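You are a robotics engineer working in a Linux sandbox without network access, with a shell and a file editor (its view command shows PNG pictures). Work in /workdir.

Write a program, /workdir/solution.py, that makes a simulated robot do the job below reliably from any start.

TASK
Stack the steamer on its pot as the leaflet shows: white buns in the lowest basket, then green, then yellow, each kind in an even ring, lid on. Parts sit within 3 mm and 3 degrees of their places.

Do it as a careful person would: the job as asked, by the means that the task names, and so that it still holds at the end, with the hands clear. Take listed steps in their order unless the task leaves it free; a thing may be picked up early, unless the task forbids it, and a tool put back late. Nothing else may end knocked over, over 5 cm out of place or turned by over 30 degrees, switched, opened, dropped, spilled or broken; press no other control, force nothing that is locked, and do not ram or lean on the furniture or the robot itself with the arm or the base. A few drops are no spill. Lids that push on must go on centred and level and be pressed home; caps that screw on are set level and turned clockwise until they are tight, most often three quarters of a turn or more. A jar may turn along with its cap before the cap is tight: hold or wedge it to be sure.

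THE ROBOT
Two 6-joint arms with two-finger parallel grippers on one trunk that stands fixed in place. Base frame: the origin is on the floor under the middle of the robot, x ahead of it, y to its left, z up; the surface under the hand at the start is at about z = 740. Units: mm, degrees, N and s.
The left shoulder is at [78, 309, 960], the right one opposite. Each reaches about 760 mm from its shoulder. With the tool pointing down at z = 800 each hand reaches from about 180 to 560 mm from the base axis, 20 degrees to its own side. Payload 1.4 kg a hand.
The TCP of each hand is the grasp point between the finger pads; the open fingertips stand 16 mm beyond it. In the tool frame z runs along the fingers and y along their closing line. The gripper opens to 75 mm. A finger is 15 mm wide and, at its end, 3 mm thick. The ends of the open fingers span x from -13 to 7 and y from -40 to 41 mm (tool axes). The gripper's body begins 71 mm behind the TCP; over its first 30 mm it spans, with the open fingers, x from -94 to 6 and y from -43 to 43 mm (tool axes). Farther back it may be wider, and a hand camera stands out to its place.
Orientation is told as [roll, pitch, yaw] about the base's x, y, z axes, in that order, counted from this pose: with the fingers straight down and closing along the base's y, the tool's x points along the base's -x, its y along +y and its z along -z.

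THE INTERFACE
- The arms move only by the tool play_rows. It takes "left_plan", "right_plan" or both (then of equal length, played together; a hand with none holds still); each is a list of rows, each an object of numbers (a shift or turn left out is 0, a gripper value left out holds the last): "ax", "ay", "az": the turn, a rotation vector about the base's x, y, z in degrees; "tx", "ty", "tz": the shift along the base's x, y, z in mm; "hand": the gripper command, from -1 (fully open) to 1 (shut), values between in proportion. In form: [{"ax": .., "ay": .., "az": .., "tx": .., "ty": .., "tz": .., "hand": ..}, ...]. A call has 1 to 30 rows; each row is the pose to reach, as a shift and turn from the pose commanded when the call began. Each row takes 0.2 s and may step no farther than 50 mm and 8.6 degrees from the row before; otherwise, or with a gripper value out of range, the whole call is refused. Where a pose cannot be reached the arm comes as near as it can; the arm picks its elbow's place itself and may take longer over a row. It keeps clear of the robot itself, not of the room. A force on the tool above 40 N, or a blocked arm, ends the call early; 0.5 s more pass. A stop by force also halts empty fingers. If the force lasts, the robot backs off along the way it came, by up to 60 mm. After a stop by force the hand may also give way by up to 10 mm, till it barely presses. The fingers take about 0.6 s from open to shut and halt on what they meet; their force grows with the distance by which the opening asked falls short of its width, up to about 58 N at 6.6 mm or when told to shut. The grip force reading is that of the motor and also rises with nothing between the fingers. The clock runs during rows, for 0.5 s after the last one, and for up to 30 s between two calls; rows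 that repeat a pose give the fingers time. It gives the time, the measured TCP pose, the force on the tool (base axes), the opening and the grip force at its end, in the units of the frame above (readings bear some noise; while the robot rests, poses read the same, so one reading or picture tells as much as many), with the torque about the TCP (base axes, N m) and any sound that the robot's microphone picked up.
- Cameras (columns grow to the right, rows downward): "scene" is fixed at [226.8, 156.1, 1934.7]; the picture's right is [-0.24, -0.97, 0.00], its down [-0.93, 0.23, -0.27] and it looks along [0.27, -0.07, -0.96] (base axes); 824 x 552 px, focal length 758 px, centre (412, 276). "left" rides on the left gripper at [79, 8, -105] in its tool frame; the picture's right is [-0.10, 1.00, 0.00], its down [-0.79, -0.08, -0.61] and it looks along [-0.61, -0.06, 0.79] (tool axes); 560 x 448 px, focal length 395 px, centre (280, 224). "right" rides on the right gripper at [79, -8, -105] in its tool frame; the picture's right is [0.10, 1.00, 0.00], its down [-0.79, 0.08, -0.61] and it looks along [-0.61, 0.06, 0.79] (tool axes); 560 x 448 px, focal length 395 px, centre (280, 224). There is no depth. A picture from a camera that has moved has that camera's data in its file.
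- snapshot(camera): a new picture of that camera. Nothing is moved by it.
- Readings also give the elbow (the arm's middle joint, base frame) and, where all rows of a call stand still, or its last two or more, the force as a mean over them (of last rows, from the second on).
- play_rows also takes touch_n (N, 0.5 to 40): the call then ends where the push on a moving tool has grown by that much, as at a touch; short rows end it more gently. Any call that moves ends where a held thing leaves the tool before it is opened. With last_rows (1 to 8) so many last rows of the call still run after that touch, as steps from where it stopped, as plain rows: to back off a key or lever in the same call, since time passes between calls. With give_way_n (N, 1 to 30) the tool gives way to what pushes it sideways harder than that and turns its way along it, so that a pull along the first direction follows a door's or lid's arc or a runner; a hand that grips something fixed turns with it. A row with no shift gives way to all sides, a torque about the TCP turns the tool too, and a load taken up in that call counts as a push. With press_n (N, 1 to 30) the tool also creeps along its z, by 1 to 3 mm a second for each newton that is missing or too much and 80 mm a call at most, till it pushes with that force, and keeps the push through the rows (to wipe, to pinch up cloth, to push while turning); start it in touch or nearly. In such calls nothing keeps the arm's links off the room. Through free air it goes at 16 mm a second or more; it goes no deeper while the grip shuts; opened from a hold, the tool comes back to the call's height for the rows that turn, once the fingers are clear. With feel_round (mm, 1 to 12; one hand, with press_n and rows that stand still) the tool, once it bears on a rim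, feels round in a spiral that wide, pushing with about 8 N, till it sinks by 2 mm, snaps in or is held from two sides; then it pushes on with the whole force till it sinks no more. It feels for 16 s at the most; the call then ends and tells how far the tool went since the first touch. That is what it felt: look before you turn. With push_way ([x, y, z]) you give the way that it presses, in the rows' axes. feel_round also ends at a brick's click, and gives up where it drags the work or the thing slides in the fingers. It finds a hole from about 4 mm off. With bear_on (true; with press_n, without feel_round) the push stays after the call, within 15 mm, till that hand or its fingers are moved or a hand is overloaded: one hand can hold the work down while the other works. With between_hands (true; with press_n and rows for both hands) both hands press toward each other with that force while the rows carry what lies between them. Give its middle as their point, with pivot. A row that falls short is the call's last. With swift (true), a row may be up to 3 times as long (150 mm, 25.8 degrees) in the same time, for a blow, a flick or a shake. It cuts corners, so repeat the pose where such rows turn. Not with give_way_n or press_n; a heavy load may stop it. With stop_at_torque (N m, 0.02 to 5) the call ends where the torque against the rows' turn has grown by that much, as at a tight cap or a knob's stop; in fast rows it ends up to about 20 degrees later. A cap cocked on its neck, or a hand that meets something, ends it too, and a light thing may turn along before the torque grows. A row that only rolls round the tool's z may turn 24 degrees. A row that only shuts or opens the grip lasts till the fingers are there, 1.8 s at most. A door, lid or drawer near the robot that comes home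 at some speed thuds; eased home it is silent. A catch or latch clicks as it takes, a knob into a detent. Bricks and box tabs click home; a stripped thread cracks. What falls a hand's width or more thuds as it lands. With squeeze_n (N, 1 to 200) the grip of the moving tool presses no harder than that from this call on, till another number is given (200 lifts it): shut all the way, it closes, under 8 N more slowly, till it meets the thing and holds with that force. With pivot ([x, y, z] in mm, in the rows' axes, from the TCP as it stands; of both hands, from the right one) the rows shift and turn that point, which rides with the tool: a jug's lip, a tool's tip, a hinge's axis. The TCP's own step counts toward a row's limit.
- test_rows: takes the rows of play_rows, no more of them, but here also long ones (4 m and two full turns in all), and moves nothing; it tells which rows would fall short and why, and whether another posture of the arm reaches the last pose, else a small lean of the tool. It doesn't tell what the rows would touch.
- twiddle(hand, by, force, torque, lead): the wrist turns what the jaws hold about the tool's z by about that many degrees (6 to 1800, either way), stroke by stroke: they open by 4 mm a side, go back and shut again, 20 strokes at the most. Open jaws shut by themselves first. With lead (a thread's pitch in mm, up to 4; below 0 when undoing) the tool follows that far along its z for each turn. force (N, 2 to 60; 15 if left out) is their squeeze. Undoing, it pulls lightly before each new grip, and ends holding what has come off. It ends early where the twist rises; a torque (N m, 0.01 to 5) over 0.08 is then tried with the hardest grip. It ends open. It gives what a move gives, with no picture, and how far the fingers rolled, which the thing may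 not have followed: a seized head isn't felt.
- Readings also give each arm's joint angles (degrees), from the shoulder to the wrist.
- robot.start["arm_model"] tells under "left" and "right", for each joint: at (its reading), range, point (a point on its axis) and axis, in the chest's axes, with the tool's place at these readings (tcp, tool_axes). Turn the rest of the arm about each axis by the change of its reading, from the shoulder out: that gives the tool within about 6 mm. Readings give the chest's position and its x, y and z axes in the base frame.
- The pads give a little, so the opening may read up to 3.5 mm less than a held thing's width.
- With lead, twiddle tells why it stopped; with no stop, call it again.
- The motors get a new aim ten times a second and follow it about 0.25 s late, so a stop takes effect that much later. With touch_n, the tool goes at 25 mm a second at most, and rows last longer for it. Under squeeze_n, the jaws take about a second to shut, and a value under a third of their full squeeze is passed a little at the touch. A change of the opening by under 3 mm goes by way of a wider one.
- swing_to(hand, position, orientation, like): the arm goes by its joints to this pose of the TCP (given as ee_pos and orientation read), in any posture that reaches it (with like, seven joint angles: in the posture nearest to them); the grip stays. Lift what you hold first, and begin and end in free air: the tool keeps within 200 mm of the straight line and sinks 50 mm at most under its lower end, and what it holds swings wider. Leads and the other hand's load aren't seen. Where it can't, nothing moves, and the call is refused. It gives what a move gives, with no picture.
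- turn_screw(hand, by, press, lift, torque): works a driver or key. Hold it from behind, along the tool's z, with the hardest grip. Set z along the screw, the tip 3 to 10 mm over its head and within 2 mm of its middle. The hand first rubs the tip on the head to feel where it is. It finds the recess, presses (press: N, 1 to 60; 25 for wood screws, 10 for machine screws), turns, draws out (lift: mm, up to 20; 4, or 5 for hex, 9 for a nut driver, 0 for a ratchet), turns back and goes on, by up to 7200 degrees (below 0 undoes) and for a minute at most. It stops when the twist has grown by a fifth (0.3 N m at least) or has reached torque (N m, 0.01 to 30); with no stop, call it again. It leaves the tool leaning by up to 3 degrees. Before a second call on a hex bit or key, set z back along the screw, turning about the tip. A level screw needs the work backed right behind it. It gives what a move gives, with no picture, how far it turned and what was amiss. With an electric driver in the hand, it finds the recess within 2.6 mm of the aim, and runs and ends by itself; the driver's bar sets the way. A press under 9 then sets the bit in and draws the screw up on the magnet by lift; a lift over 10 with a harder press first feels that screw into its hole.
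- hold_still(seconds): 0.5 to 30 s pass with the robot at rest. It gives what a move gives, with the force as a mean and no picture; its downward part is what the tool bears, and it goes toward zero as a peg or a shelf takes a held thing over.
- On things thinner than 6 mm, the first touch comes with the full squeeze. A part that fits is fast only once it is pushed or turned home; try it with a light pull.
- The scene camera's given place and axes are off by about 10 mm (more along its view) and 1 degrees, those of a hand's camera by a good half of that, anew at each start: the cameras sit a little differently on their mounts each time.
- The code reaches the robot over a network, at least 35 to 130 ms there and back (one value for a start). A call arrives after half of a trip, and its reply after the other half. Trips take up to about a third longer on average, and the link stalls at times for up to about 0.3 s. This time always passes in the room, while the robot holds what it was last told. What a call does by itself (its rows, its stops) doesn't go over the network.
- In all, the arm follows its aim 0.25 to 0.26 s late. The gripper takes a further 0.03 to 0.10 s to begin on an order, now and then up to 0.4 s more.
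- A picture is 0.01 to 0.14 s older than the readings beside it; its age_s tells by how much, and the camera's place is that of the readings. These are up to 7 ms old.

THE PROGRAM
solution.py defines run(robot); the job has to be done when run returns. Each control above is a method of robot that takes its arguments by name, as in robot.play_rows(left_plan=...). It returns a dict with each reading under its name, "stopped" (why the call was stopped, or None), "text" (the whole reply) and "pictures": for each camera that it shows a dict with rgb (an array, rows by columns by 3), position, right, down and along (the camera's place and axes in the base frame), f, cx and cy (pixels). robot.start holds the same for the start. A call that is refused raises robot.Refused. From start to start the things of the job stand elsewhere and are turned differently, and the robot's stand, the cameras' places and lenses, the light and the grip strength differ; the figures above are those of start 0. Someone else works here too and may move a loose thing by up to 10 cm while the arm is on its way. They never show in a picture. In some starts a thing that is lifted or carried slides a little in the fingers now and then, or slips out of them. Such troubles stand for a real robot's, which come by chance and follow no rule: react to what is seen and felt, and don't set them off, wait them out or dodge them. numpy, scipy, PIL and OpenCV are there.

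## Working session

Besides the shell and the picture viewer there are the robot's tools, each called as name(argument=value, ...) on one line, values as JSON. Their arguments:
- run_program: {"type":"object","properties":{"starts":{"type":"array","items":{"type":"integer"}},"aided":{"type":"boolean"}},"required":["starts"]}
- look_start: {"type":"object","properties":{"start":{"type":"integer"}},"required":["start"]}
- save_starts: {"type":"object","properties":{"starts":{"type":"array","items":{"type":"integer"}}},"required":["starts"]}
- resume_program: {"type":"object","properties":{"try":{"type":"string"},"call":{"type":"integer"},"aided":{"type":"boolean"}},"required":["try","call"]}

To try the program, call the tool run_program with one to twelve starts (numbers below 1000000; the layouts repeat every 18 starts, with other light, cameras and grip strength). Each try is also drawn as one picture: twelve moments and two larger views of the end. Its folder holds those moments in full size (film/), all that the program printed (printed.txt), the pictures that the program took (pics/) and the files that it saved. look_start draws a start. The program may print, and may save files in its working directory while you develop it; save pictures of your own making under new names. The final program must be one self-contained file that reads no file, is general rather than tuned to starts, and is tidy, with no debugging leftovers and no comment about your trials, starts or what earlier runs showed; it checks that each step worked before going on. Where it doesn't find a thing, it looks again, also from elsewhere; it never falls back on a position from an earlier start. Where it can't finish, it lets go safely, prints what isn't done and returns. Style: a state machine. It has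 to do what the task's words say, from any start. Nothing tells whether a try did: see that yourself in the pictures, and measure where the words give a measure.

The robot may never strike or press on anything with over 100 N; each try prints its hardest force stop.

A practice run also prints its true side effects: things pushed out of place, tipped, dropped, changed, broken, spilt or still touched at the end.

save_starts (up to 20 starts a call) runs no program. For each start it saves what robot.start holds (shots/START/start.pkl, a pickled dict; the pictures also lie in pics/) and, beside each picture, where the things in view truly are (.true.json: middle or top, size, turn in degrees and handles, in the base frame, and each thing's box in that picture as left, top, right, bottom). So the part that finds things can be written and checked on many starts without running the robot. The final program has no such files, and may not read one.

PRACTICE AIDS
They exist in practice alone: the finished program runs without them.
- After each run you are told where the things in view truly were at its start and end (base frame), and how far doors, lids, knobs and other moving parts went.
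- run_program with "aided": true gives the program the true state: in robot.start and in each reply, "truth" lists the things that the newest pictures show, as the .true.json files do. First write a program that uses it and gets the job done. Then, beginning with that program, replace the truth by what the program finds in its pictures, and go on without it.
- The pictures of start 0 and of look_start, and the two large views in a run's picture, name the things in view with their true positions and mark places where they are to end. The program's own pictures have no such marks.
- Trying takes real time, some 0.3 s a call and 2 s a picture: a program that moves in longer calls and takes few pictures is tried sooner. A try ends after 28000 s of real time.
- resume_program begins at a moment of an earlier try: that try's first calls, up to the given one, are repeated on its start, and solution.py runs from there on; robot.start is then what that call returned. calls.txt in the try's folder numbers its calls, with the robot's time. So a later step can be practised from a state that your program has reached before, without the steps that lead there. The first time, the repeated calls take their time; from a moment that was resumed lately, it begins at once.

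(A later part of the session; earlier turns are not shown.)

```bash
cd /workdir; cat dev/src/a_head.py dev/src/b_vision.py
```

```text
"""Stacks a bamboo steamer on its pot and fills it as its leaflet shows.

The arms' readings are some degrees off, so every picture of a known part
refines a model of each arm's error, and every grasp and set-down is aimed
from a picture taken just before it. Units: mm, degrees, N.
"""
from contextlib import contextmanager, suppress
from itertools import chain, islice, product

import cv2
import numpy as np
from scipy.spatial.transform import Rotation

UP = np.array([0.0, 0.0, 1.0])
TOOL_DOWN = np.diag([-1.0, 1.0, -1.0])
HANDS = ("left", "right")

# The parts. Outlines are (radius, height) pairs.
TABLE_Z = 740.0
TRAY_FLOOR = 4.0
POT_HEIGHT, POT_RIM = 75.0, (63.5, 81.0)
BASKET_HEIGHT, BASKET_RIM = 54.0, (64.0, 70.0)
BUN_OUTLINE = np.array([(11.1, 0), (13.8, 1.5), (15.6, 4), (16.6, 7), (16.8, 10), (16.1, 13.5),
                        (14.5, 17), (11.9, 20.6), (8.6, 23.8), (3.3, 28.7)], float)
DUMPLING_OUTLINE = np.array([(13, 0), (14.5, 2), (15.4, 7), (15.4, 25), (3, 30)], float)
OUTLINES = {"white": BUN_OUTLINE, "green": BUN_OUTLINE, "yellow": DUMPLING_OUTLINE}
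BUN_MIDDLE = 13.0
TIPPED_TILTS = {"white": (134.0,), "green": (134.0,), "yellow": (90.0, 158.0)}
TRAY_SIDE, TRAY_HEIGHT = 300.0, 12.0
FOOT, BASKET_DEPTH, BEVEL = 7.0, 43.0, 0.8
LID_EDGE, LID_BAR, LID_HEIGHT = 24.0, 45.5, 51.0
WEAVE_DEPTH, WEAVE_PERIOD, WEAVE_ANGLE = 2.0, 25.75, 45.0
POT_HANDLE_DROP, POT_HANDLE_TUBE = 17.2, 4.2
POT_HANDLE = dict(start=80.0, reach=107.8, half=27.9, corner=14.2)
WAISTS = {"white": 10.0, "green": 10.0, "yellow": 15.0}
RIMS = {"pot": POT_RIM, "basket": BASKET_RIM, "lid": BASKET_RIM}
MIDDLES = {"pot": POT_HEIGHT, "basket": BASKET_HEIGHT, "lid": LID_EDGE, **dict.fromkeys(OUTLINES, BUN_MIDDLE)}

# The leaflet: each basket's kind of bun, their number and their ring's radius.
LAYERS = (("white", 5, 38.2), ("green", 5, 38.2), ("yellow", 4, 34.8))

# The robot. A finger's edge is (x, thickness, z) in the tool's frame.
FINGER_EDGE = np.array([(6.1, 21.5, -45.8), (5.7, 7.5, -11.2), (6.0, 2.4, 16.1), (4.8, 0, 16),
                        (-7.9, 0, 15.8), (-45, 1.6, -29.1)])
PADS = np.array([-2.0, 0.0, 7.0])
LINK_MASSES = (1.2, 1.0, 0.5, 0.9)
ELBOW_RANGE = (6.0, 140.0)
PARKING = (36.0, 220.0, 1000.0, -3.0)
TRUNK_FRONT, TRUNK_SIDE = 70.0, 170.0
PLATE_FRONT, PLATE_SIDE, PLATE_TOP, PLATE_BOTTOM = 165.0, 445.0, 858.0, 818.0


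# ---------------------------------------------------------------- geometry

def turn(rotvec):
    """Matrix of a rotation vector in degrees."""
    return Rotation.from_rotvec(rotvec, degrees=True).as_matrix()


def about(axis, degrees):
    """Matrices of turns about the x, y or z axis."""
    a = np.radians(degrees)
    i, j = (axis + 1) % 3, (axis + 2) % 3
    matrix = np.zeros(np.shape(a) + (3, 3))
    matrix[..., axis, axis] = 1
    matrix[..., i, i] = matrix[..., j, j] = np.cos(a)
    matrix[..., j, i], matrix[..., i, j] = np.sin(a), -np.sin(a)
    return matrix


def apply(matrices, vectors):
    return (matrices @ np.asarray(vectors)[..., None])[..., 0]


def rotvec_of(matrix):
    return Rotation.from_matrix(matrix).as_rotvec(degrees=True)


def tool_axes(yaw, lean, roll=0.0):
    """Tool orientation whose fingers lean from the vertical toward the heading yaw."""
    return about(2, yaw) @ about(1, -lean) @ about(0, roll) @ TOOL_DOWN


def tilt_to(axis):
    """The least turn that takes the vertical to an axis."""
    across = np.cross(UP, axis)
    return turn(np.degrees(np.arctan2(np.linalg.norm(across), axis[2])) * unit(across + 1e-12))


def unit(v):
    return v / np.linalg.norm(v, axis=-1, keepdims=True)


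def heading(degrees):
    a = np.radians(degrees)
    return np.stack([np.cos(a), np.sin(a), np.zeros_like(a)], -1)


def bearing(v):
    return float(np.degrees(np.arctan2(v[1], v[0])))


def wrap(angle, period=360.0):
    return (angle + period / 2) % period - period / 2


def ramp(x, low, high):
    return np.clip((x - low) / (high - low), 0.0, 1.0)


# ---------------------------------------------------------------- pictures

def log_colours(rgb):
    """Brightness, red over green and green over blue, as logarithms."""
    log = np.log(cv2.GaussianBlur(rgb, (0, 0), 0.9) + 8.0)
    return np.dstack([log[..., 1], log[..., 0] - log[..., 1], log[..., 1] - log[..., 2]])


def table_grey(colours):
    """The commonest light neutral colour, which is the table's."""
    light, red, yellow = colours[::3, ::3].reshape(-1, 3).T
    neutral = (light > 4.45) & (abs(red) < 0.2) & (abs(yellow) < 0.2) & (red - yellow > -0.12)
    if neutral.sum() < 300:
        return np.array([5.0, 0.0, 0.05], np.float32)
    return np.median(np.c_[light, red, yellow][neutral], axis=0)


class View:
    """One picture with the pose of its camera."""

    def __init__(self, picture, grey=None):
        self.rgb = np.asarray(picture["rgb"], np.float32)
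        self.f = picture["f"]
        self.centre = np.array([picture["cx"], picture["cy"]]) - 0.5
        self.position = np.array(picture["position"], float)
        axes = np.c_[picture["right"], picture["down"], picture["along"]]
        self.axes = Rotation.from_matrix(axes).as_matrix()
        colours = log_colours(self.rgb)
        self.grey = table_grey(colours) if grey is None else grey
        self.colours = colours - self.grey
        self.light = np.ascontiguousarray(self.colours[..., 0])
        self.free = np.pad(np.ones(np.subtract(self.light.shape, 6), np.float32), 3)
        self._likeness = {}

    def project(self, points):
        local = (points - self.position) @ self.axes
        return local[..., :2] / np.maximum(local[..., 2:], 1.0) * self.f + self.centre

    def rays(self, pixels):
        flat = (pixels - self.centre) / self.f
        return unit(np.concatenate([flat, np.ones_like(flat[..., :1])], -1) @ self.axes.T)

    def on_plane(self, pixels, z):
        rays = self.rays(pixels)
        return self.position + rays * (z - self.position[2]) / np.minimum(rays[..., 2:], -1e-3)

    @staticmethod
    def sample(image, pixels):
        pixels = np.atleast_2d(pixels).astype(np.float32)
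        grid = pixels.reshape(pixels.shape[0], -1, 2)
        values = cv2.remap(image, grid[..., 0], grid[..., 1], cv2.INTER_LINEAR)
        return values.reshape(pixels.shape[:-1] + image.shape[2:])

    def _hull(self, points):
        pixels = np.clip(np.rint(self.project(points)), -20000, 20000).astype(np.int32)
        return cv2.fillConvexPoly(np.zeros_like(self.free), cv2.convexHull(pixels), 1.0)

    def hide(self, *hulls):
        """Leaves out of all fits what the hulls of these sets of points cover."""
        self.free = self.free * (1 - cv2.dilate(np.max([self._hull(points) for points in hulls], 0), np.ones((7, 7))))

    def keep(self, points):
        self.free = self.free * self._hull(points)

    def sees(self, points):
        """Which points fall on a part of the picture that the hand does not hide."""
        return self.sample(self.free, self.project(points)) > 0.99

    def likeness(self, kind):
        """How much each pixel looks like this kind of thing, from 0 to 1."""
        if kind not in self._likeness:
            light, red, yellow = np.moveaxis(self.colours, -1, 0)
            if kind == "green":
                like = np.minimum(ramp(yellow, 0.15, 0.38), ramp(-red, 0.02, 0.14))
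            elif kind == "yellow":
                off_bamboo = yellow - 1.9 * red
                dough = ramp(off_bamboo, 0.08, 0.26) * ramp(red, -0.06, 0.0) * ramp(yellow, 0.2, 0.34)
                like = np.maximum(dough, ramp(-off_bamboo, 0.08, 0.18) * ramp(red, 0.14, 0.22))
            else:
                neutral = ramp(red, -0.16, -0.04) * ramp(-red - yellow, -0.42, -0.24) * ramp(light, -1.0, -0.6)
                like = neutral * (0.3 + 0.7 * ramp(red + yellow + 0.12 * light, -0.04, 0.14))
            self._likeness[kind] = like.astype(np.float32)
        return self._likeness[kind]


STEP = 0.5


def scan_lines(pixels, normals, reach):
    offsets = np.arange(-round(reach / STEP), round(reach / STEP) + 1) * STEP
    return offsets, pixels[:, None] + offsets[None, :, None] * normals[:, None]


def slope(profiles, sigma=1.0):
    """Smoothed derivative of sampled lines, per pixel."""
    x = np.arange(-6, 7) * STEP
    kernel = x * np.exp(-x * x / (2 * sigma * sigma))
    kernel /= (kernel * x).sum()
    return cv2.filter2D(profiles, -1, kernel[None].astype(np.float32), borderType=cv2.BORDER_REPLICATE)


def strongest(offsets, response, reach):
    """Offset and height of the best peak on each line; nearer peaks are preferred."""
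    weighted = response * np.exp(-0.5 * (offsets / reach) ** 2) * (abs(offsets) <= reach)
    peak = (response[:, 1:-1] >= response[:, :-2]) & (response[:, 1:-1] >= response[:, 2:])
    index = np.argmax(weighted[:, 1:-1] * peak, axis=1) + 1
    rows = np.arange(len(response))
    before, at, after = (response[rows, index + k] for k in (-1, 0, 1))
    shift = np.clip(0.5 * (before - after) / np.minimum(before - 2 * at + after, -1e-9), -1, 1)
    found = peak[rows, index - 1] & (abs(offsets[index]) <= reach)
    return offsets[index] + shift * STEP, at * found


def colour_edge(view, pixels, normals, reach, polarity=0):
    """The strongest colour step along each normal; polarity 1 wants it to get brighter."""
    offsets, lines = scan_lines(pixels, normals, reach + 3)
    rgb = view.sample(view.rgb, lines)
    change = slope(rgb, 0.9)
    size = np.linalg.norm(change, axis=2) / (np.linalg.norm(rgb, axis=2).mean(1, keepdims=True) + 40)
    size = size * (np.reshape(polarity, (-1, 1)) * change.sum(2) >= 0)
    found, strength = strongest(offsets, size, reach)
    clear = view.sample(view.free, pixels + found[:, None] * normals) > 0.99
    return found, ramp(strength, 0.004, 0.02) * clear


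class Fit:
    """Where a round part stands in a picture, and how well its edges were found."""

    def __init__(self, origin, axis):
        self.origin = np.array(origin, float)
        self.axis = np.array(axis, float)
        self.information = np.zeros((6, 6))
        self.support = self.closeness = self.seen = 0.0


def fit_edges(view, fit, contour, search, reaches, shift_sd, tilt_sd):
    """Moves a fit till its contour lies on the edges that search finds near it."""
    start, prior = fit.origin.copy(), 1 / np.r_[np.broadcast_to(shift_sd, 3), [np.radians(tilt_sd)] * 3] ** 2
    tilted = np.zeros(3)
    for reach in reaches:
        points, outward = contour(fit)
        pixels = view.project(points)
        local = (points - view.position) @ view.axes
        normals = unit((outward @ view.axes)[:, :2])
        pull = np.c_[normals, -(normals * local[:, :2]).sum(1) / local[:, 2]] * view.f / local[:, 2:]
        pull = pull @ view.axes.T
        jacobian = np.c_[pull, np.cross(points - fit.origin, pull)]
        offsets, quality = search(pixels, normals, reach)
        state = np.r_[fit.origin - start, tilted]
        step = np.zeros(6)
        for scale in np.geomspace(max(reach / 2, 1.0), max(reach / 5, 0.7), 4):
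            weight = quality / (1 + ((offsets - jacobian @ step) / scale) ** 2) ** 2
            information = jacobian.T @ (jacobian * weight[:, None]) / (4 * scale ** 2)
            gradient = jacobian.T @ (weight * offsets) / (4 * scale ** 2) - prior * state
            step = np.linalg.solve(information + np.diag(prior), gradient)
        fit.origin = fit.origin + step[:3]
        fit.axis = turn(np.degrees(step[3:])) @ fit.axis
        tilted += step[3:]
    visible = view.sample(view.free, pixels) > 0.99
    miss = abs(offsets - jacobian @ step)
    fit.information, fit.seen = information, visible.mean()
    fit.support = (quality * (miss < 1.3)).sum() / max(visible.sum(), 1)
    fit.closeness = (quality / (1 + (miss / 0.8) ** 2)).sum() / max(visible.sum(), 1)
    return fit


# ---------------------------------------------------------------- buns

def bun_contour(view, kind, fit, count=56):
    """Points spread evenly over a bun's outline as the camera sees it, with their outward normals."""
    outline = OUTLINES[kind]
    sight = fit.origin - view.position
    distance = np.linalg.norm(sight)
    sight = sight / distance
    across = unit(np.cross(sight, view.axes[:, 1]))
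    angles = np.linspace(0, 2 * np.pi, 97)[:, None]
    outward = unit(np.cos(angles) * across + np.sin(angles) * np.cross(sight, across) - sight * 16 / distance)
    up = outward @ fit.axis
    radial = unit(outward - up[:, None] * fit.axis + 1e-9)
    extent = np.outer((outward * radial).sum(1), outline[:, 0]) + np.outer(up, outline[:, 1])
    radius, height = outline[np.argmax(extent, axis=1)].T
    points = radial * radius[:, None] + np.outer(height - BUN_MIDDLE, fit.axis)
    gone = np.r_[0, np.cumsum(np.linalg.norm(np.diff(np.cross(points, sight), axis=0), axis=1) + 1e-3)]
    marks = np.linspace(0, gone[-1], count, endpoint=False)
    even = np.stack([np.interp(marks, gone, column) for column in np.c_[points, outward].T], 1)
    return fit.origin + even[:, :3], unit(even[:, 3:])


def fit_bun(view, kind, middle, axis=UP, shift_sd=25.0, tilt_sd=0.01, reaches=None):
    like = view.likeness(kind)

    def search(pixels, normals, reach):
        offsets, lines = scan_lines(pixels, normals, reach + 3)
        found, strength = strongest(offsets, -slope(view.sample(like, lines), 1.4), reach)
        edge = pixels + found[:, None] * normals
        quality = ramp(strength, 0.012, 0.04) * (view.sample(view.free, edge) > 0.99)
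        if reach > 3:
            return found, quality
        finer, sharp = colour_edge(view, edge, normals, 1.5)
        return found + finer * (sharp > 0.5), quality

    size = 17 * view.f / np.linalg.norm(middle - view.position)
    reaches = reaches or (max(0.4 * size, 5), max(0.25 * size, 4), max(0.12 * size, 3.5), 3, 3)
    return fit_edges(view, Fit(middle, axis), lambda fit: bun_contour(view, kind, fit), search,
                     reaches, shift_sd, tilt_sd)


def find_held_bun(view, kind, middle, axis):
    """The best fit of a held bun, in the tool's frame, where it may have slid in the pads."""
    def fitted(start):
        return fit_edges(view, Fit(start, axis), lambda fit: bun_contour(view, kind, fit),
                         lambda *line: colour_edge(view, *line), (9, 6, 4, 3), (4.0, 1.5, 4.0), 0.01)

    best = fitted(middle)
    if best.support < 0.7:
        others = [fitted(middle + far * view.axes[:, 1]) for far in (-12, -8, -4, 4, 8)]
        best = max([best] + [fit for fit in others if fit.support > best.support + 0.15], key=lambda fit: fit.support)
    return best


def bun_spots(view, kind, z, stride=3):
    """Bun-sized blobs of a kind's colour whose middles would lie at height z, best first."""
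    rows, columns = view.free.shape
    pixels = np.stack(np.meshgrid(np.arange(0, columns, stride), np.arange(0, rows, stride)), -1).astype(float)
    points = view.on_plane(pixels, z)
    depth = (points - view.position) @ view.axes[:, 2]
    size = np.clip(17 * view.f / np.maximum(depth, 1), 4, 90)
    sums = cv2.integral(np.dstack([view.likeness(kind) * view.free, view.free]))

    def mean(offset, half):
        low, high = (np.clip(np.rint(pixels + (offset + side * half) * size[..., None] + 0.5).astype(int),
                             0, [columns, rows]) for side in (-1, 1))
        total = (sums[high[..., 1], high[..., 0]] + sums[low[..., 1], low[..., 0]]
                 - sums[low[..., 1], high[..., 0]] - sums[high[..., 1], low[..., 0]])
        return total[..., 0] / np.maximum(total[..., 1], 1e-3), total[..., 1] / (2 * half * size) ** 2

    inside, shown = mean(np.zeros(2), 0.62)
    around = np.sort([mean(1.45 * way[:2], 0.2)[0] for way in heading(np.arange(0, 360, 30.0))], axis=0)
    score = (inside - 0.5 * around[8] - 0.5 * around.mean(0)) * ramp(shown, 0.4, 0.9)
    score = (score * (inside > 0.45) * (size > 4.5)).astype(np.float32)
    spots = []
    while len(spots) < 10 and score.max() > 0.09:
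        at = np.unravel_index(np.argmax(score), score.shape)
        spots.append(points[at])
        score[np.linalg.norm(pixels - pixels[at], axis=-1) < 1.3 * size[at]] = 0
    return spots


def has_colour(view, kind, fit):
    """Whether the inside of a fitted outline has the kind's colours."""
    edge = view.project(bun_contour(view, kind, fit, 24)[0])
    middle = edge.mean(0)
    pixels = np.concatenate([middle + share * (edge - middle) for share in (0.25, 0.45, 0.65, 0.8)])
    pixels = pixels[view.sample(view.free, pixels) > 0.99]
    if len(pixels) < 20:
        return False
    light, red, yellow = view.sample(view.colours, pixels).T
    like = view.sample(view.likeness(kind), pixels)
    if kind == "white":
        return np.median(like) > 0.55 and np.percentile(light, 80) > -0.1
    if kind == "yellow":
        return like.mean() > 0.55 and (yellow - 1.9 * red > 0.15).mean() > 0.1
    return like.mean() > 0.7


def tipped_axes(kind, count):
    """The axes of a bun that has tipped over toward each of so many headings."""
    return [np.sin(tilt) * way + np.cos(tilt) * UP for tilt in np.radians(TIPPED_TILTS[kind])
            for way in heading(np.arange(count) * 360.0 / count)]


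def height_of_middle(kind, axis):
    """How far the middle of a part with this axis lies over its lowest point."""
    if kind not in OUTLINES:
        return MIDDLES[kind]
    return (OUTLINES[kind] - [0, BUN_MIDDLE]).dot([np.hypot(*axis[:2]), -axis[2]]).max()


def find_buns(view, kind, z, wanted, expected, lost=False, slack=0.2, least_seen=0.55):
    """Fits of all buns of a kind on a surface at height z. Expected ones come first; a lost one may lie tipped."""
    fits = []
    for spot, axis in ([(bun.middle, bun.axis) for bun in expected if view.sees(bun.middle[None]).all()]
                       + [(spot, UP) for spot in bun_spots(view, kind, z + BUN_MIDDLE)]):
        if not wanted(spot) or any(np.linalg.norm((spot - other.origin)[:2]) < 14 for other in fits):
            continue
        fit = fit_bun(view, kind, spot, axis)
        if fit.support < 0.55 and fit.seen > least_seen:
            start = view.on_plane(view.project(fit.origin), spot[2])
            fit = fit_bun(view, kind, start, axis)
            if lost and 0.2 < fit.support < 0.55 and has_colour(view, kind, fit):
                others = [fit_bun(view, kind, start, other) for other in tipped_axes(kind, 8)]
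                fit = max([fit] + [other for other in others if other.support > 0.65], key=lambda fit: fit.support)
        nearness = np.linalg.norm(fit.origin - view.position) / np.linalg.norm(spot - view.position)
        if (fit.seen > least_seen and fit.support > 0.55 and abs(nearness - 1) < slack and has_colour(view, kind, fit)
                and all(np.linalg.norm(fit.origin - other.origin) > 20 for other in fits)):
            fits.append(fit)
    return fits


def bun_axis(views, kind, middle):
    """The axis with which a bun's outline fits some views best, an upright one being favoured."""
    def agreement(axis):
        return np.mean([fit_bun(view, kind, middle, axis, 2.5, reaches=(7, 5, 3, 3)).closeness for view in views])

    tipped = max(tipped_axes(kind, 24), key=agreement)
    dbg('  axis', kind, 'upright', round(agreement(UP), 2), 'tipped', round(agreement(tipped), 2), tipped.round(2))  #DBG
    return tipped if agreement(tipped) > agreement(UP) + 0.04 else UP


# ---------------------------------------------------------------- rims

def circle(view, fit, radius, height=0.0, count=72):
    """Points on a circle about a fit's axis, with the normals of its picture."""
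    first = unit(np.cross(fit.axis, [0.3, 1.0, 0.0]))
    angles = np.linspace(0, 2 * np.pi, count, endpoint=False)[:, None]
    radial = np.cos(angles) * first + np.sin(angles) * np.cross(fit.axis, first)
    points = fit.origin + radius * radial + height * fit.axis
    outward = unit(np.cross(np.cross(fit.axis, radial), points - view.position))
    return points, outward * np.sign(((points - fit.origin - height * fit.axis) * outward).sum(1, keepdims=True))


def fit_rim(view, radii, middle, axis=UP, reach=10.0, shift_sd=20.0, tilt_sd=4.0):
    """Fits a flat light ring: roughly by both its edges at once, then by each of them."""
    fit = Fit(middle, axis)

    def band(pixels, normals, reach):
        width = ((view.project(circle(view, fit, radii[1])[0]) - pixels) * normals).sum(1)
        offsets, lines = scan_lines(pixels, normals, reach + 3)
        beyond = lines + (width[:, None] * normals)[:, None]
        rise = np.tanh(slope(view.sample(view.light, lines), 1.2) / 0.06)
        fall = np.tanh(np.linalg.norm(slope(view.sample(view.colours, beyond), 1.2), axis=2) / 0.06)
        found, strength = strongest(offsets, (rise + 0.6 * fall) * view.sample(view.free, lines), reach)
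        return found, ramp(strength, 0.4, 1.1)

    fit_edges(view, fit, lambda fit: circle(view, fit, radii[0]), band,
              (reach, reach, max(reach / 2, 4), 4), shift_sd, tilt_sd)
    return fit_rim_edges(view, radii, fit, (2.5, 2, 2), shift_sd, tilt_sd)


def fit_rim_edges(view, radii, fit, reaches, shift_sd, tilt_sd):
    def both(fit):
        return [np.concatenate(pair) for pair in zip(*(circle(view, fit, radius) for radius in radii))]

    def edges(pixels, normals, reach):
        return colour_edge(view, pixels, normals, reach, np.arange(len(pixels)) < len(pixels) // 2)

    return fit_edges(view, fit, both, edges, reaches, shift_sd, tilt_sd)


def rim_spots(view, radii, z, around, span, cell=2.5):
    """Yields the places within span of a point where such a ring may lie at height z, best first."""
    steps = np.arange(-span - 95, span + 95, cell)
    points = np.stack(np.broadcast_arrays(around[0] + steps[None], around[1] + steps[:, None], z), -1)
    pixels = view.project(points)
    light = cv2.GaussianBlur(view.sample(view.light, pixels), (0, 0), 0.7)
    free = cv2.erode(view.sample(view.free, pixels), np.ones((5, 5)))
    slopes = np.stack(np.gradient(light)[::-1])
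    slopes *= free / (np.hypot(*slopes) + 0.04)
    grid = np.stack(np.meshgrid(*[np.arange(-38, 39) * cell] * 2))
    radius = np.hypot(*grid) + 1e-6
    score = np.zeros_like(light)
    for scale in (0.9, 0.95, 1.0, 1.05, 1.1):
        ring = sum(sign * np.exp(-0.5 * ((radius - r * scale) / 2.0) ** 2) for sign, r in zip((1, -0.7), radii))
        kernel = (grid / radius * ring / abs(ring).sum()).astype(np.float32)
        score = np.maximum(score, sum(cv2.filter2D(slopes[k], -1, kernel[k], borderType=cv2.BORDER_CONSTANT)
                                      for k in (0, 1)))
    score[np.linalg.norm(points[..., :2] - around[:2], axis=-1) > span] = 0
    while score.max() > 0.06:
        at = np.unravel_index(np.argmax(score), score.shape)
        yield points[at]
        score[np.linalg.norm(points - points[at], axis=-1) < 14] = 0
```

```bash
cd /workdir; cat dev/src/c_parts.py dev/src/d_arm.py
```

```text
# ---------------------------------------------------------------- fingers, handles and slats

def fit_shape(view, shape, start, spread, reaches, polarity=1):
    """Fits numbers that give edge pixels and their normals; returns them with the share of edges found."""
    values, nudges = np.array(start, float), np.eye(len(start)) * 1e-2
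    prior = 1 / np.square(spread)
    for reach in reaches:
        pixels, normals = shape(values)
        jacobian = np.stack([((shape(values + nudge)[0] - pixels) * normals).sum(1) for nudge in nudges], 1) / 1e-2
        offsets, quality = colour_edge(view, pixels, normals, reach, polarity)
        step = np.zeros(len(values))
        for scale in np.geomspace(max(reach / 2, 1.0), max(reach / 5, 0.6), 4):
            weight = quality / (1 + ((offsets - jacobian @ step) / scale) ** 2) ** 2 / (2 * scale ** 2)
            step = np.linalg.solve(jacobian.T @ (jacobian * weight[:, None]) + np.diag(prior),
                                   jacobian.T @ (weight * offsets) - prior * (values - start))
        values = values + step
    return values, float(np.mean(quality * (abs(offsets - jacobian @ step) < 1.3)))


def along(corners, counts):
    """Points spread over the sides of an open polygon, with each side's direction."""
    shares = [np.arange(1, count + 1)[:, None] / (count + 1) for count in counts]
    sides = np.diff(corners, axis=0)
    points = np.vstack([corner + share * side for corner, share, side in zip(corners, shares, sides)])
    return points, np.repeat(unit(sides), counts, axis=0)


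def finger_edges(width):
    halves = [along(FINGER_EDGE * [1, side, 1] + [0, side * width / 2, 0], (10, 8, 2, 4, 8)) for side in (1, -1)]
    return np.vstack([halves[0][0], halves[1][0]]), np.vstack([halves[0][1], -halves[1][1]])


def fit_mount(view, width):
    """A camera's true place and axes on its hand, from a view posed in the tool's frame."""
    points, directions = finger_edges(width)

    def shape(values):
        moved = [view.project(p @ turn(values[3:]).T + values[:3]) for p in (points, points + 0.01 * directions)]
        return moved[0], unit(moved[1] - moved[0])[:, ::-1] * [-1, 1]

    normals, light = shape(np.zeros(6))[1], view.light
    wide, deep = np.arange(-18, 18.1, 0.9), np.arange(-15, 15.1, 2.5)
    shifts = np.stack(np.meshgrid(wide, wide, deep), -1).reshape(-1, 3) @ view.axes.T
    pixels = view.project(points + shifts[:, None])
    contrast = np.tanh(2 * (view.sample(light, pixels + 3 * normals) - view.sample(light, pixels - 3 * normals)))
    start = np.r_[shifts[np.argmax(contrast.sum(1))], 0, 0, 0]
    values, support = fit_shape(view, shape, start, (5, 5, 5, 0.4, 0.4, 0.4), (7, 4, 3, 2, 2))
    return (view.position - values[:3]) @ turn(values[3:]), turn(values[3:]).T @ view.axes, support


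def hand_hulls(width):
    """Convex sets of tool points that cover what a hand's camera sees of the hand."""
    waist = [(6, 7.5, -11), (6, 0, -11), (-30, 0, -11)]
    root = [(6, 22, -46), (6, 0, -46), (-45, 0, -29), (-45, 12, -35), (6, 26, -75), (6, 0, -75)]
    fingers = [np.vstack([part, waist]) * [1, side, 1] + [0, side * width / 2, 0]
               for part in (FINGER_EDGE[2:5], root) for side in (1, -1)]
    body = np.array([(x, y, z) for x, z in ((-62, -32), (-62, -85), (6, -85)) for y in (-90, 90)], float)
    return fingers + [body]


def tube_edges(view, points, directions, radius):
    """Both edges of a tube in the picture, with their outward normals."""
    outward = unit(np.cross(directions, points - view.position))
    points, outward = np.vstack([points, points]), np.vstack([outward, -outward])
    pixels = view.project(points + radius * outward)
    return pixels, unit(view.project(points + (radius + 0.1) * outward) - pixels)


def tube_contrast(view, points, directions, radius):
    """How much darker than its surroundings a tube is just inside both its edges, up to 1."""
    pixels, normals = tube_edges(view, points, directions, radius)
    outside, inside = (view.sample(view.light, pixels + side * normals) for side in (2.0, -2.0))
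    return np.tanh((outside - inside) / 0.12).reshape(2, -1).min(0)


def bow(start, reach, half, corner):
    """The middle line of a U-shaped handle that reaches along x, with its directions."""
    bends = np.arange(15, 90, 15.0)
    points = np.vstack([np.linspace([start, half, 0], [reach - corner, half, 0], 6),
                        [reach - corner, half - corner, 0] + corner * heading(90 - bends),
                        np.linspace([reach, half - corner, 0], [reach, 0, 0], 4)[:-1]])
    ways = heading(-np.r_[np.zeros(6), bends, np.full(3, 90.0)])
    return [np.vstack([v, v * [1, -1, 1]]) for v in (points, ways)]


def pot_yaw(view, fit):
    """Heading of the line through the pot's handles, or None where they do not show."""
    line, directions = (np.vstack([v, v * [-1, -1, 1]]) for v in bow(**POT_HANDLE))

    def placed(yaw):
        points = fit.origin + line @ about(2, yaw).T - POT_HANDLE_DROP * UP
        over_rim = view.on_plane(view.project(points), fit.origin[2]) - fit.origin
        shown = view.sees(points) & (np.linalg.norm(over_rim, axis=1) > POT_RIM[1] + 5)
        return points, directions @ about(2, yaw).T, shown

    def outlined(yaw):
        points, ways, shown = placed(yaw)
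        return (tube_contrast(view, points, ways, POT_HANDLE_TUBE) * shown).sum()

    yaw = max(np.arange(0, 180, 1.0), key=outlined)
    shown = placed(yaw)[2]
    if outlined(yaw) < 6.0 or shown.sum() < 20:
        return None

    def shape(values):
        points, ways, _ = placed(values[0])
        return tube_edges(view, points[shown], ways[shown], values[1])

    values, support = fit_shape(view, shape, (yaw, POT_HANDLE_TUBE), (2.0, 0.2), (3, 2, 2))
    return values[0] if support > 0.5 else None


def pattern(view, fit, depth, shows):
    """Places on a disc that lies some depth under a rim, and the fine detail of their colours.

    shows picks places, given a function that tells how far from the axis their sight lines pass a height.
    """
    steps = np.arange(-56, 56.1, 0.8)
    grid = np.stack(np.broadcast_arrays(steps[None], steps[:, None], -depth), -1)
    level = tilt_to(fit.axis)
    points, eye = fit.origin + grid @ level.T, (view.position - fit.origin) @ level

    def passing(height):
        return np.linalg.norm((grid + (eye - grid) * (height + depth) / (eye[2] + depth))[..., :2], axis=-1)

    shown = view.sees(points) & shows(passing)
    values = view.sample(view.colours, view.project(points)) * shown[..., None]
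    smooth, weight = (cv2.GaussianBlur(image.astype(np.float32), (0, 0), 10) for image in (values, shown))
    return grid[shown], (values - smooth / (weight[..., None] + 1e-6))[shown].T


def across_stripes(places, detail):
    """The heading across parallel stripes, and the share of the detail that they make up."""
    def striped(yaw):
        across = places @ heading(yaw) + 60
        low, part = across.astype(int), across % 1
        sums, counts = (np.bincount(low, w * (1 - part), 122) + np.bincount(low + 1, w * part, 122)
                        for w in (detail, 1.0))
        return (sums ** 2 / (counts + 3)).sum() / (detail ** 2).sum()

    yaw = max(np.arange(0, 180, 3.0), key=striped)
    near = np.arange(-3, 3.1, 0.5)
    yaw += max(near, key=lambda step: striped(yaw + step))
    curve = np.polyfit(near / 2, [striped(yaw + step) for step in near / 2], 2)
    return yaw + float(np.clip(-curve[1] / (2 * min(curve[0], -1e-9)), -1, 1)), curve[2]


def slat_yaw(view, fit):
    """Heading across a basket's slats, or None where they do not show."""
    places, (light, _, _) = pattern(view, fit, BASKET_DEPTH,
                                    lambda passing: (passing(-BASKET_DEPTH) < 52) & (passing(0) < 60))
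    if len(places) < 3500:
        return None
    yaw, share = across_stripes(places, np.tanh(light / 0.3))
    return yaw if share > 0.6 else None


def weave_yaw(view, fit):
    """Heading across the lid's handle, from the diagonals of its weave, or None where there is no weave."""
    places, (light, _, yellow) = pattern(view, fit, WEAVE_DEPTH, lambda passing: (passing(-WEAVE_DEPTH) < 56) & (
        np.min([passing(height) for height in (0, 12, 26)], axis=0) > 26))
    if len(places) < 2000 or light.std() > 0.13:
        return None
    yaw, share = across_stripes(places, yellow)
    wave = abs(np.mean(yellow * np.exp(2j * np.pi * (places @ heading(yaw)) / WEAVE_PERIOD))) / yellow.std()
    return yaw - WEAVE_ANGLE if share > 0.3 and wave > 0.36 else None


YAW_FINDERS = {"pot": pot_yaw, "basket": slat_yaw, "lid": weave_yaw}


def fit_held(view, kind, middle, axis):
    """Fits the rim and the wall's lower edge of a basket or lid that is near the camera and partly out of view."""
    count, (inner, outer) = 120, BASKET_RIM
    # Radius, height, the side that shows (1 toward the camera, -1 away, 0 both) and the edge's polarity.
    rings = np.array([(inner, 0, 0, 1), (outer, -BEVEL, 1, -1), (outer - BEVEL / 2, -BEVEL / 2, -1, 0),
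                      (outer, FOOT + BEVEL - MIDDLES[kind], 1, 0)])

    def contour(fit):
        return [np.concatenate(parts) for parts in zip(*(circle(view, fit, *ring[:2], count) for ring in rings))]

    points, (side, polarity) = contour(Fit(middle, axis))[0], np.repeat(rings[:, 2:], count, axis=0).T
    radial = np.cross(np.cross(axis, points - middle), axis)
    facing = (unit(radial) * unit(view.position - points)).sum(1) - 0.05
    used = (facing * side >= 0) & ((points - view.position) @ view.axes[:, 2] > 20)
    return fit_edges(view, Fit(middle, axis), lambda fit: [part[used] for part in contour(fit)],
                     lambda pixels, normals, reach: colour_edge(view, pixels, normals, reach, polarity[used]),
                     (14, 10, 6, 4, 3, 2.5), (2.0, 0.7 if kind == "basket" else 2.0, 2.0), 2.0)


def find_held(view, kind, middle, axis):
    """The best fit of a held basket or lid, in the tool's frame, where it may have slid or swung in the pads."""
    first = Fit(middle, axis)
    best, chance = fit_held(view, kind, middle, axis), np.random.default_rng(0)
    for attempt in range(360):
        if best.support > np.interp(attempt, (0, 30, 60, 240), (0.9, 0.88, 0.8, 0.72)):
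            break
        base, size = [(best, 1.0), (best, 3.0), (first, 3.0 + attempt / 60)][attempt % 3]
        swung = turn(chance.normal(size=3) * size * [1.3 if kind == "lid" else 0.2, 1, 0])
        start = PADS + swung @ (base.origin - PADS) + chance.normal(size=3) * size * [0.9, 0, 0.9]
        best = max(best, fit_held(view, kind, start, swung @ base.axis), key=lambda fit: fit.support)
    return best


# ---------------------------------------------------------------- the arms

class Kinematics:
    """An arm as a swing, three pitch joints, a side joint and a roll; works on arrays of poses."""

    def __init__(self, model, chest):
        used = [0, 1, 3, 4, 5, 6]
        points = np.array(model["point"])[used] + chest
        axes = unit(np.array(model["axis"])[used])
        tool = Rotation.from_matrix(np.array(model["tool_axes"]).T).as_matrix()
        tcp = np.array(model["tcp"]) + chest
        wrist = points[4] + axes[4] * ((points[5] - points[4]) @ axes[4])
        self.base = np.r_[points[0, :2], points[1, 2]]
        self.shoulder = np.linalg.norm(points[1] - self.base)
        self.links = np.linalg.norm(np.diff(np.vstack([points[1:4], wrist]), axis=0), axis=1)
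        self.tcp = (tcp - wrist) @ tool
        angles = self.angles(tcp, tool)[0]
        swung = about(2, angles[0])
        own = [UP] + [swung[:, 1]] * 3 + [swung @ about(1, angles[1:4].sum())[:, 0], tool[:, 2]]
        travel = np.array(model["range"])[used] - np.array(model["at"])[used, None]
        self.limits = np.sort(angles[:, None] + np.sign((axes * own).sum(1))[:, None] * travel)
        self.limits += [2.0, -2.0]
        self.limits[2] = ELBOW_RANGE

    def angles(self, position, axes):
        """The joint angles for a tool pose, and the millimetres of reach that are left."""
        wrist = position - axes @ self.tcp - self.base
        swing = np.degrees(np.arctan2(wrist[..., 1], wrist[..., 0]))
        local = about(2, -swing) @ axes
        pitch = np.arctan2(local[..., 0, 2], local[..., 2, 2]) % (2 * np.pi)
        upper, fore, last = self.links
        out = np.hypot(wrist[..., 0], wrist[..., 1]) - self.shoulder - last * np.sin(pitch)
        up = wrist[..., 2] - last * np.cos(pitch)
        span = np.hypot(out, up)
        bend = np.arccos(np.clip((span ** 2 - upper ** 2 - fore ** 2) / (2 * upper * fore), -1, 1))
        lift = np.arctan2(out, up) - np.arctan2(fore * np.sin(bend), upper + fore * np.cos(bend))
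        others = [lift, bend, pitch - lift - bend, -np.arcsin(local[..., 1, 2]),
                  np.arctan2(local[..., 1, 0], local[..., 1, 1])]
        return np.stack([swing] + [np.degrees(a) for a in others], -1), upper + fore - span

    def reaches(self, positions, axes):
        angles = self.angles(positions, axes)[0]
        return ((angles > self.limits[:, 0] - 1.5) & (angles < self.limits[:, 1] + 1.5)).all(-1)

    def chain(self, angles):
        """Shoulder, elbow, forearm's end, wrist and TCP, with the tool's axes."""
        swung = about(2, angles[..., 0])
        points = [self.base + self.shoulder * swung[..., 0]]
        for k, length in enumerate(self.links):
            link = swung @ about(1, angles[..., 1:k + 2].sum(-1))
            points.append(points[-1] + length * link[..., 2])
        axes = link @ about(0, angles[..., 4]) @ about(2, angles[..., 5])
        return np.stack(points + [points[-1] + axes @ self.tcp], -2), axes

    def weights(self, angles):
        """The torques of the arm's own weight on the pitch and side joints, in N m."""
        points, axes = self.chain(angles)
        shoulder, elbow, end, wrist, _ = np.moveaxis(points, -2, 0)
        middles = [(shoulder + elbow) / 2, (elbow + end) / 2, wrist, wrist + 75 * axes[..., 2]]
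        swung = about(2, angles[..., 0])
        side = (swung @ about(1, angles[..., 1:4].sum(-1)))[..., 0]
        joints = [(shoulder, swung[..., 1]), (elbow, swung[..., 1]), (end, swung[..., 1]), (wrist, side)]
        return np.stack([sum((np.cross(middle - point, -0.0098 * mass * UP) * axis).sum(-1)
                             for middle, mass in list(zip(middles, LINK_MASSES))[k:])
                         for k, (point, axis) in enumerate(joints)], -1)


class Belief:
    """A Kalman filter over the arms' errors and the places of the things."""

    def __init__(self):
        self.mean, self.cov = np.zeros(0), np.zeros((0, 0))

    def add(self, mean, spread):
        indices = len(self.mean) + np.arange(len(mean))
        self.mean, self.cov = np.r_[self.mean, mean], np.pad(self.cov, (0, len(mean)))
        self.loosen(indices, spread)
        return indices

    def loosen(self, indices, spread):
        self.cov[indices, indices] += np.square(spread)

    def fade(self, indices, kept, spread):
        """Forgets part of what is known of errors that wander."""
        self.mean[indices] *= kept
        self.cov[indices] *= kept[:, None]
        self.cov[:, indices] *= kept
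        self.loosen(indices, spread * np.sqrt(1 - kept ** 2))

    def correct(self, indices, misfit, noise, gate=np.inf):
        """Takes in a measurement unless its surprise, which is returned, passes the gate.

        misfit maps rows of the indexed values to rows of differences that should be zero.
        """
        start = values = self.mean[indices]
        nudges = np.vstack([np.zeros(len(indices)), 1e-3 * np.eye(len(indices))])
        for _ in range(2):
            rows = misfit(values + nudges)
            slopes = (rows[1:] - rows[0]).T / 1e-3
            error = rows[0] + slopes @ (start - values)
            shared = self.cov[:, indices] @ slopes.T
            weight = np.linalg.inv(slopes @ shared[indices] + noise)
            step = -shared @ weight @ error
            values = start + step[indices]
        surprise = float(error @ weight @ error)
        if surprise < gate:
            self.mean = self.mean + step
            self.cov = self.cov - shared @ weight @ shared.T
            self.cov = (self.cov + self.cov.T) / 2
        return surprise


class ArmModel:
    """Where a tool truly is, given its joint readings and the believed errors.

    The errors are joint offsets, their wandering part, sag per N m, the mount's
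    tilt and shift, and a twist of the tool.
    """

    WANDER = np.array([0.07, 0.07, 0.09, 0.13, 0.13, 0.13])

    def __init__(self, kinematics, belief, angles):
        self.kinematics, self.belief, self.angles_seen = kinematics, belief, angles
        self.indices = belief.add(np.r_[np.zeros(12), 0.1, 0.2, 0.7, 0.7, np.zeros(8)],
                                  np.r_[2.5, 2.5, 2.5, 3.5, 2.5, 2.5, self.WANDER, 0.1, 0.15, 0.5, 0.5,
                                        0.6, 1.0, 25, 25, 25, 0.6, 0.6, 0.6])
        read = kinematics.chain(angles)[0][-1]
        belief.correct(self.indices, lambda errors: self.tool(angles, errors)[0] - read, 12.0 ** 2 * np.eye(3))

    def arrive(self, angles):
        self.belief.fade(self.indices[6:12], np.exp(-(abs(angles - self.angles_seen) + 0.3) / 15), self.WANDER)
        self.angles_seen = angles

    def doubt(self):
        self.belief.loosen(self.indices[6:12], 3 * self.WANDER)

    @staticmethod
    def _frames(errors):
        return (about(0, errors[..., 16]) @ about(1, errors[..., 17]),
                about(0, errors[..., 21]) @ about(1, errors[..., 22]) @ about(2, errors[..., 23]))

    def links(self, angles, errors=None):
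        """The true points of the chain and the true axes of the tool."""
        errors = self.belief.mean[self.indices] if errors is None else errors
        true = angles + errors[..., :6] + errors[..., 6:12]
        true[..., 1:5] += errors[..., 12:16] * self.kinematics.weights(angles)
        points, axes = self.kinematics.chain(true)
        (tilt, twist), base = self._frames(errors), self.kinematics.base
        return base + (points - base) @ np.swapaxes(tilt, -1, -2) + errors[..., None, 18:21], tilt @ axes @ twist

    def tool(self, angles, errors=None):
        points, axes = self.links(angles, errors)
        return points[..., -1, :], axes

    def solve(self, position, axes):
        """The readings at which the tool truly has a pose, and the room left to reach and joint limits."""
        errors, kinematics = self.belief.mean[self.indices], self.kinematics
        tilt, twist = self._frames(errors)
        true, spare = kinematics.angles(kinematics.base + (position - errors[18:21] - kinematics.base) @ tilt,
                                        tilt.T @ axes @ twist.T)
        sagged = true - errors[:6] - errors[6:12]
        angles = sagged.copy()
        for _ in range(2):
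            angles[..., 1:5] = sagged[..., 1:5] - errors[12:16] * kinematics.weights(angles)
        room = np.minimum(angles - kinematics.limits[:, 0], kinematics.limits[:, 1] - angles)
        return angles, np.minimum(spare, room.min(-1))
```

```bash
cd /workdir; cat dev/src/e_hand.py
```

```text
# ---------------------------------------------------------------- the hands

class Trouble(Exception):
    """A step did not go as planned."""


def finger_points(width):
    """Points on the outside of both fingers, in the tool's frame."""
    z = np.array([16, 11, 5, -2, -9, -15, -21, -27, -33, -39, -46, -58.0])
    near = np.interp(-z, [-16, 11, 46, 58], [2.6, 7.5, 21.5, 24])
    far = np.interp(-z, [-16, 29, 35, 45], [-8, -45, -55, -81])
    rows = [np.c_[6 + share * (far - 6), width / 2 + near + share * (1.2 - 0.45 * near), z]
            for share in (0, 0.33, 0.66, 1)]
    half = np.vstack(rows + [np.c_[far, np.full(len(z), width / 2), z][:8]])
    return np.vstack([half, half * [1, -1, 1]])


def rim_points(radius, height, count=24):
    return radius * heading(np.arange(count) * 360.0 / count) + height * UP


def silhouette(kind):
    """Points whose hull is a part, about its middle."""
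    if kind in OUTLINES:
        return np.vstack([rim_points(radius, height - BUN_MIDDLE, 12) for radius, height in OUTLINES[kind][::2]])
    points = np.vstack([rim_points(BASKET_RIM[1], height) for height in (0, FOOT - MIDDLES[kind])]
                       + [rim_points(BASKET_RIM[0], -MIDDLES[kind])])
    return np.vstack([points, rim_points(24, LID_HEIGHT - LID_EDGE, 8)]) if kind == "lid" else points


class Hold:
    """A part in a hand: its middle and the axes that are to be level when it is set down, in the tool's frame.

    A tipped bun may not come quite upright with these; tip is its own axis among them.
    """

    def __init__(self, kind, middle, axes, tip, doubted):
        self.kind, self.middle, self.axes, self.tip, self.doubted = kind, middle, axes, tip, doubted
        self.cov = np.diag([1.1, 0.5, 1.1]) ** 2

    def points(self):
        return self.middle + silhouette(self.kind) @ (self.axes @ tilt_to(self.tip)).T

    def measure(self, view):
        """Updates the hold from a view posed in the tool's frame; returns whether the part showed."""
        return self._measure_bun(view) if self.kind in OUTLINES else self._measure_round(view)

    def _measure_bun(self, view):
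        fit = find_held_bun(view, self.kind, self.middle, self.axes @ self.tip)
        dbg('  hold', self.kind, self.middle.round(1), 'fit', fit.origin.round(1), round(fit.support, 2), round(fit.seen, 2))  #DBG
        if fit.support < 0.55 or fit.seen < 0.25:
            return False
        sight, change = fit.origin - view.position, fit.origin - self.middle
        noise = (np.linalg.inv(fit.information[:3, :3] + 1e-3 * np.eye(3)) + np.outer(sight, sight) * 0.025 ** 2
                 + 0.3 * np.eye(3))
        if change @ np.linalg.solve(self.cov + noise, change) > 9:
            self.cov = self.cov + np.diag([25.0, 0.5, 25.0])
        gain = self.cov @ np.linalg.inv(self.cov + noise)
        self.middle, self.cov = self.middle + gain @ change, self.cov - gain @ self.cov + 0.1 * np.eye(3)
        return True

    def _measure_round(self, view):
        fit = find_held(view, self.kind, self.middle, self.axes[:, 2])
        dbg('  hold', self.kind, self.middle.round(1), 'fit', fit.origin.round(1), 'tilt', np.degrees(fit.axis - self.axes[:, 2]).round(1), round(fit.support, 2), round(fit.seen, 2))  #DBG
        if fit.support < 0.66:
            return False
        level = tilt_to(fit.axis)
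        yaw, before = YAW_FINDERS[self.kind](view, fit), bearing(self.axes[:, 0] @ level)
        dbg('  hold yaw', None if yaw is None else round(wrap(yaw - before, 180), 1))  #DBG
        self.middle = fit.origin
        self.axes = level @ about(2, before + (0 if yaw is None else wrap(yaw - before, 180)))
        return True


class Hand:
    """One arm with its gripper and its camera."""

    def __init__(self, robot, name, belief):
        start = robot.start
        self.robot, self.name, self.hold, self.greys, self.solids = robot, name, None, [], []
        self.kinematics = Kinematics(start["arm_model"][name], np.array(start["chest position"]))
        self._note(start)
        self.commanded = self.read
        self.model = ArmModel(self.kinematics, belief, self.angles)
        view = View(start["pictures"][name])
        self.given_mount = (view.position - self.read[0]) @ self.read[1], self.read[1].T @ view.axes
        self.mount, self.mount_support = self.given_mount, 0.0
        self.calibrate(start["pictures"][name])

    def _note(self, reply):
        orientation = Rotation.from_euler("xyz", reply[self.name + "_orientation"], degrees=True)
        self.read = np.array(reply[self.name + "_ee_pos"]), orientation.as_matrix() @ TOOL_DOWN
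        self.width = reply[self.name + "_gripper_width"]

    @property
    def angles(self):
        return self.kinematics.angles(*self.read)[0]

    @property
    def pose(self):
        return self.model.tool(self.angles)

    @property
    def parking(self):
        swing, *rest = PARKING
        return self.posture(np.sign(self.kinematics.base[1]) * swing, *rest)

    def posture(self, swing, radius, z, lean):
        position = self.kinematics.base * [1, 1, 0] + radius * heading(swing) + z * UP
        return self.kinematics.angles(position, tool_axes(swing, lean))[0]

    def make_room_for(self, other):
        """Notes the solids that stand for both arms' bases and for the other arm where it parks."""
        links = other.kinematics.chain(other.parking)[0]
        self.solids = [(hand.kinematics.base, -99, 75, 1030, 0) for hand in (self, other)]
        self.solids += [(links[index], -99, radius, 1400, 0) for index, radius in ((1, 65), (2, 70), (4, 95))]

    def calibrate(self, picture):
        """Learns the table's grey and, from the fingers, how the camera sits."""
        view = View(picture)
        self.greys.append(view.grey)
        if self.mount_support < 0.9:
            view.position, view.axes = self.given_mount
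            position, axes, support = fit_mount(view, self.width)
            if support > max(self.mount_support, 0.5):
                self.mount, self.mount_support = (position, axes), support

    def view(self, calibrating=False):
        """A new picture, with the hand masked out."""
        picture = self.robot.snapshot(camera=self.name)["pictures"][self.name]
        if calibrating:
            self.calibrate(picture)
        view = View(picture, np.median(self.greys, axis=0))
        axes = view.axes @ self.given_mount[1].T
        self.read = view.position - axes @ self.given_mount[0], axes
        self.model.arrive(self.angles)
        view.position, view.axes = self.mount
        view.hide(*hand_hulls(self.width))
        self.aim(view)
        return view

    def camera(self, angles, errors=None):
        position, axes = self.model.tool(angles, errors)
        return position + axes @ self.mount[0], axes @ self.mount[1]

    def aim(self, view):
        view.position, view.axes = self.camera(self.angles)

    def take_hold(self, thing, upright):
        """Notes how a thing lies in the fingers that have just shut on it, and what is to be upright of it."""
        position, axes = self.pose
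        middle = (thing.middle - position) @ axes
        own = axes.T @ tilt_to(upright) @ about(2, thing.yaw)
        middle[1] = {"basket": np.sign(middle[1]) * (BASKET_RIM[1] - 3.2),
                     "lid": (LID_EDGE - LID_BAR) * own[1, 2]}.get(thing.kind, 6 * own[1, 2])
        self.hold = Hold(thing.kind, middle, own, thing.axis @ axes @ own, thing.doubted or thing.tipped)

    def holds(self):
        return self.width > (20 if self.hold.kind in OUTLINES else 1.5)

    def see_hold(self, view):
        """Measures the held part in a view and masks it out; returns whether it showed."""
        view.position, view.axes = self.mount
        shown = self.hold.measure(view)
        view.hide(self.hold.points())
        self.aim(view)
        return shown

    def body(self, angles, widths, hold=None):
        """Balls that cover the hand at these openings, the forearm and a held part, with the robot's solids."""
        camera = self.mount[0] + self.mount[1] @ [0, 2, -13]
        balls = [(x, y, -86, 16) for x in (-9, -44, -79) for y in (-34, 0, 34)]
        balls += [(-44, 0, -125, 40), (-44, 0, -166, 48), (*camera, 12.5)]
        balls += [(*camera + self.mount[1] @ corner, 3) for corner in product((-8.5, 8.5), repeat=3)]
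        balls += [(*camera + share * ([-44, 0, -140] - camera), 7) for share in (0.16, 0.27, 0.38, 0.49)]
        points = np.vstack([finger_points(width) for width in np.ravel(widths)] + ([hold.points()] if hold else []))
        balls = np.vstack([np.pad(points, ((0, 0), (0, 1))), balls])
        links, axes = self.model.links(angles)
        forearm = links[..., 2:3, :] + np.array([[0], [0.3], [0.6]]) * (links[..., 1:2, :] - links[..., 2:3, :])
        points = links[..., 4:, :] + balls[:, :3] @ np.swapaxes(axes, -1, -2)
        return np.concatenate([points, forearm], -2), np.r_[balls[:, 3], 50, 45, 45], self.solids

    def play(self, positions, axes, **options):
        """Plays poses as the arm reads them; returns False where the call was cut short."""
        for first in range(0, len(positions), 30):
            part = slice(first, first + 30)
            shifts = np.c_[positions[part] - self.commanded[0], rotvec_of(axes[part] @ self.commanded[1].T)]
            rows = [dict(zip(("tx", "ty", "tz", "ax", "ay", "az"), row)) for row in shifts.tolist()]
            reply = self.robot.play_rows(**{self.name + "_plan": rows}, **options)
            self._note(reply)
            self.commanded = positions[part][-1], axes[part][-1]
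            if reply["stopped"] or "out of reach" in reply["text"]:
                dbg('CUT', self.name, reply["stopped"], [l for l in reply["text"].splitlines() if 'reach' in l], self.lag())  #DBG
                self.commanded = self.read
                return False
            if self.lag() > 30:
                dbg('CUT lag', self.lag())  #DBG
                return False
        return True

    def lag(self):
        return np.linalg.norm(self.commanded[0] - self.read[0])

    def follow(self, path):
        """Moves along a list of joint readings, gently at both ends."""
        points, axes = self.kinematics.chain(path)
        turns = np.linalg.norm(rotvec_of(axes[1:] @ np.swapaxes(axes[:-1], 1, 2)), axis=1)
        steps = np.maximum(np.linalg.norm(np.diff(points[:, -1], axis=0), axis=1) / 36, turns / 7.5)
        length = np.r_[0, np.cumsum(steps + 1e-6)]
        speeds = np.ones(int(length[-1]) + 3)
        speeds[[0, 1, -2, -1]] *= 0.4, 0.8, 0.7, 0.3
        marks = np.r_[np.cumsum(speeds) / speeds.sum(), 1] * length[-1]
        points, axes = self.kinematics.chain(np.stack([np.interp(marks, length, joint) for joint in path.T], -1))
        if not self.play(points[:, -1], axes):
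            return False
        # In free air the tool trails its command only by the joints' friction.
        lag, twist = self.commanded[0] - self.read[0], rotvec_of(self.commanded[1] @ self.read[1].T)
        self.commanded = self.read[0] + np.clip(lag, -8, 8), turn(np.clip(twist, -2, 2)) @ self.read[1]
        return True

    def slide(self, position, axes, step=15.0, gain=1.0, rests=0, **options):
        """Moves the tool straight by what separates it from a true pose, as far as the arm reaches."""
        points, goal = self.kinematics.chain(self.model.solve(position, axes)[0])
        shift, twist = gain * (points[-1] - self.read[0]), gain * rotvec_of(goal @ self.read[1].T)

        def poses(shares):
            return self.commanded[0] + shares[:, None] * shift, turn(shares[:, None] * twist) @ self.commanded[1]

        shares = np.linspace(0, 1, 41)
        share = shares[self.kinematics.reaches(*poses(shares))].max(initial=0)
        if share < 1: dbg('  SHORT', share)  #DBG
        count = int(share * max(np.linalg.norm(shift) / step, np.linalg.norm(twist) / 4)) + 1
        shares = share * np.minimum(np.arange(1, count + rests + 1) / count, 1)
        played = share > 0 and self.play(*poses(shares), **options)
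        dbg('  slide', np.round(shift, 1), np.round(twist, 1), 'err', np.round(self.pose[0] - position, 1), 'lag', np.round(self.commanded[0] - self.read[0], 1))  #DBG
        return played

    def settle(self, position, axes, across=0.6, up=1.0, tries=6, point=np.zeros(3), rests=0):
        """Corrects the arm's friction till a point of the tool is in place; returns what is left."""
        for attempt in range(tries):
            self.slide(position, axes, gain=0.75 if attempt else 1.0, rests=rests)
            now = self.pose
            error = now[0] + now[1] @ point - position - axes @ point
            if (np.hypot(*error[:2]) < across and abs(error[2]) < up) or self.lag() > 12:
                break
        return error

    def grip(self, width, **options):
        row = {"hand": float(np.clip(1 - width / 37.5, -1, 1))}
        self._note(self.robot.play_rows(**{self.name + "_plan": [row]}, **options))
```

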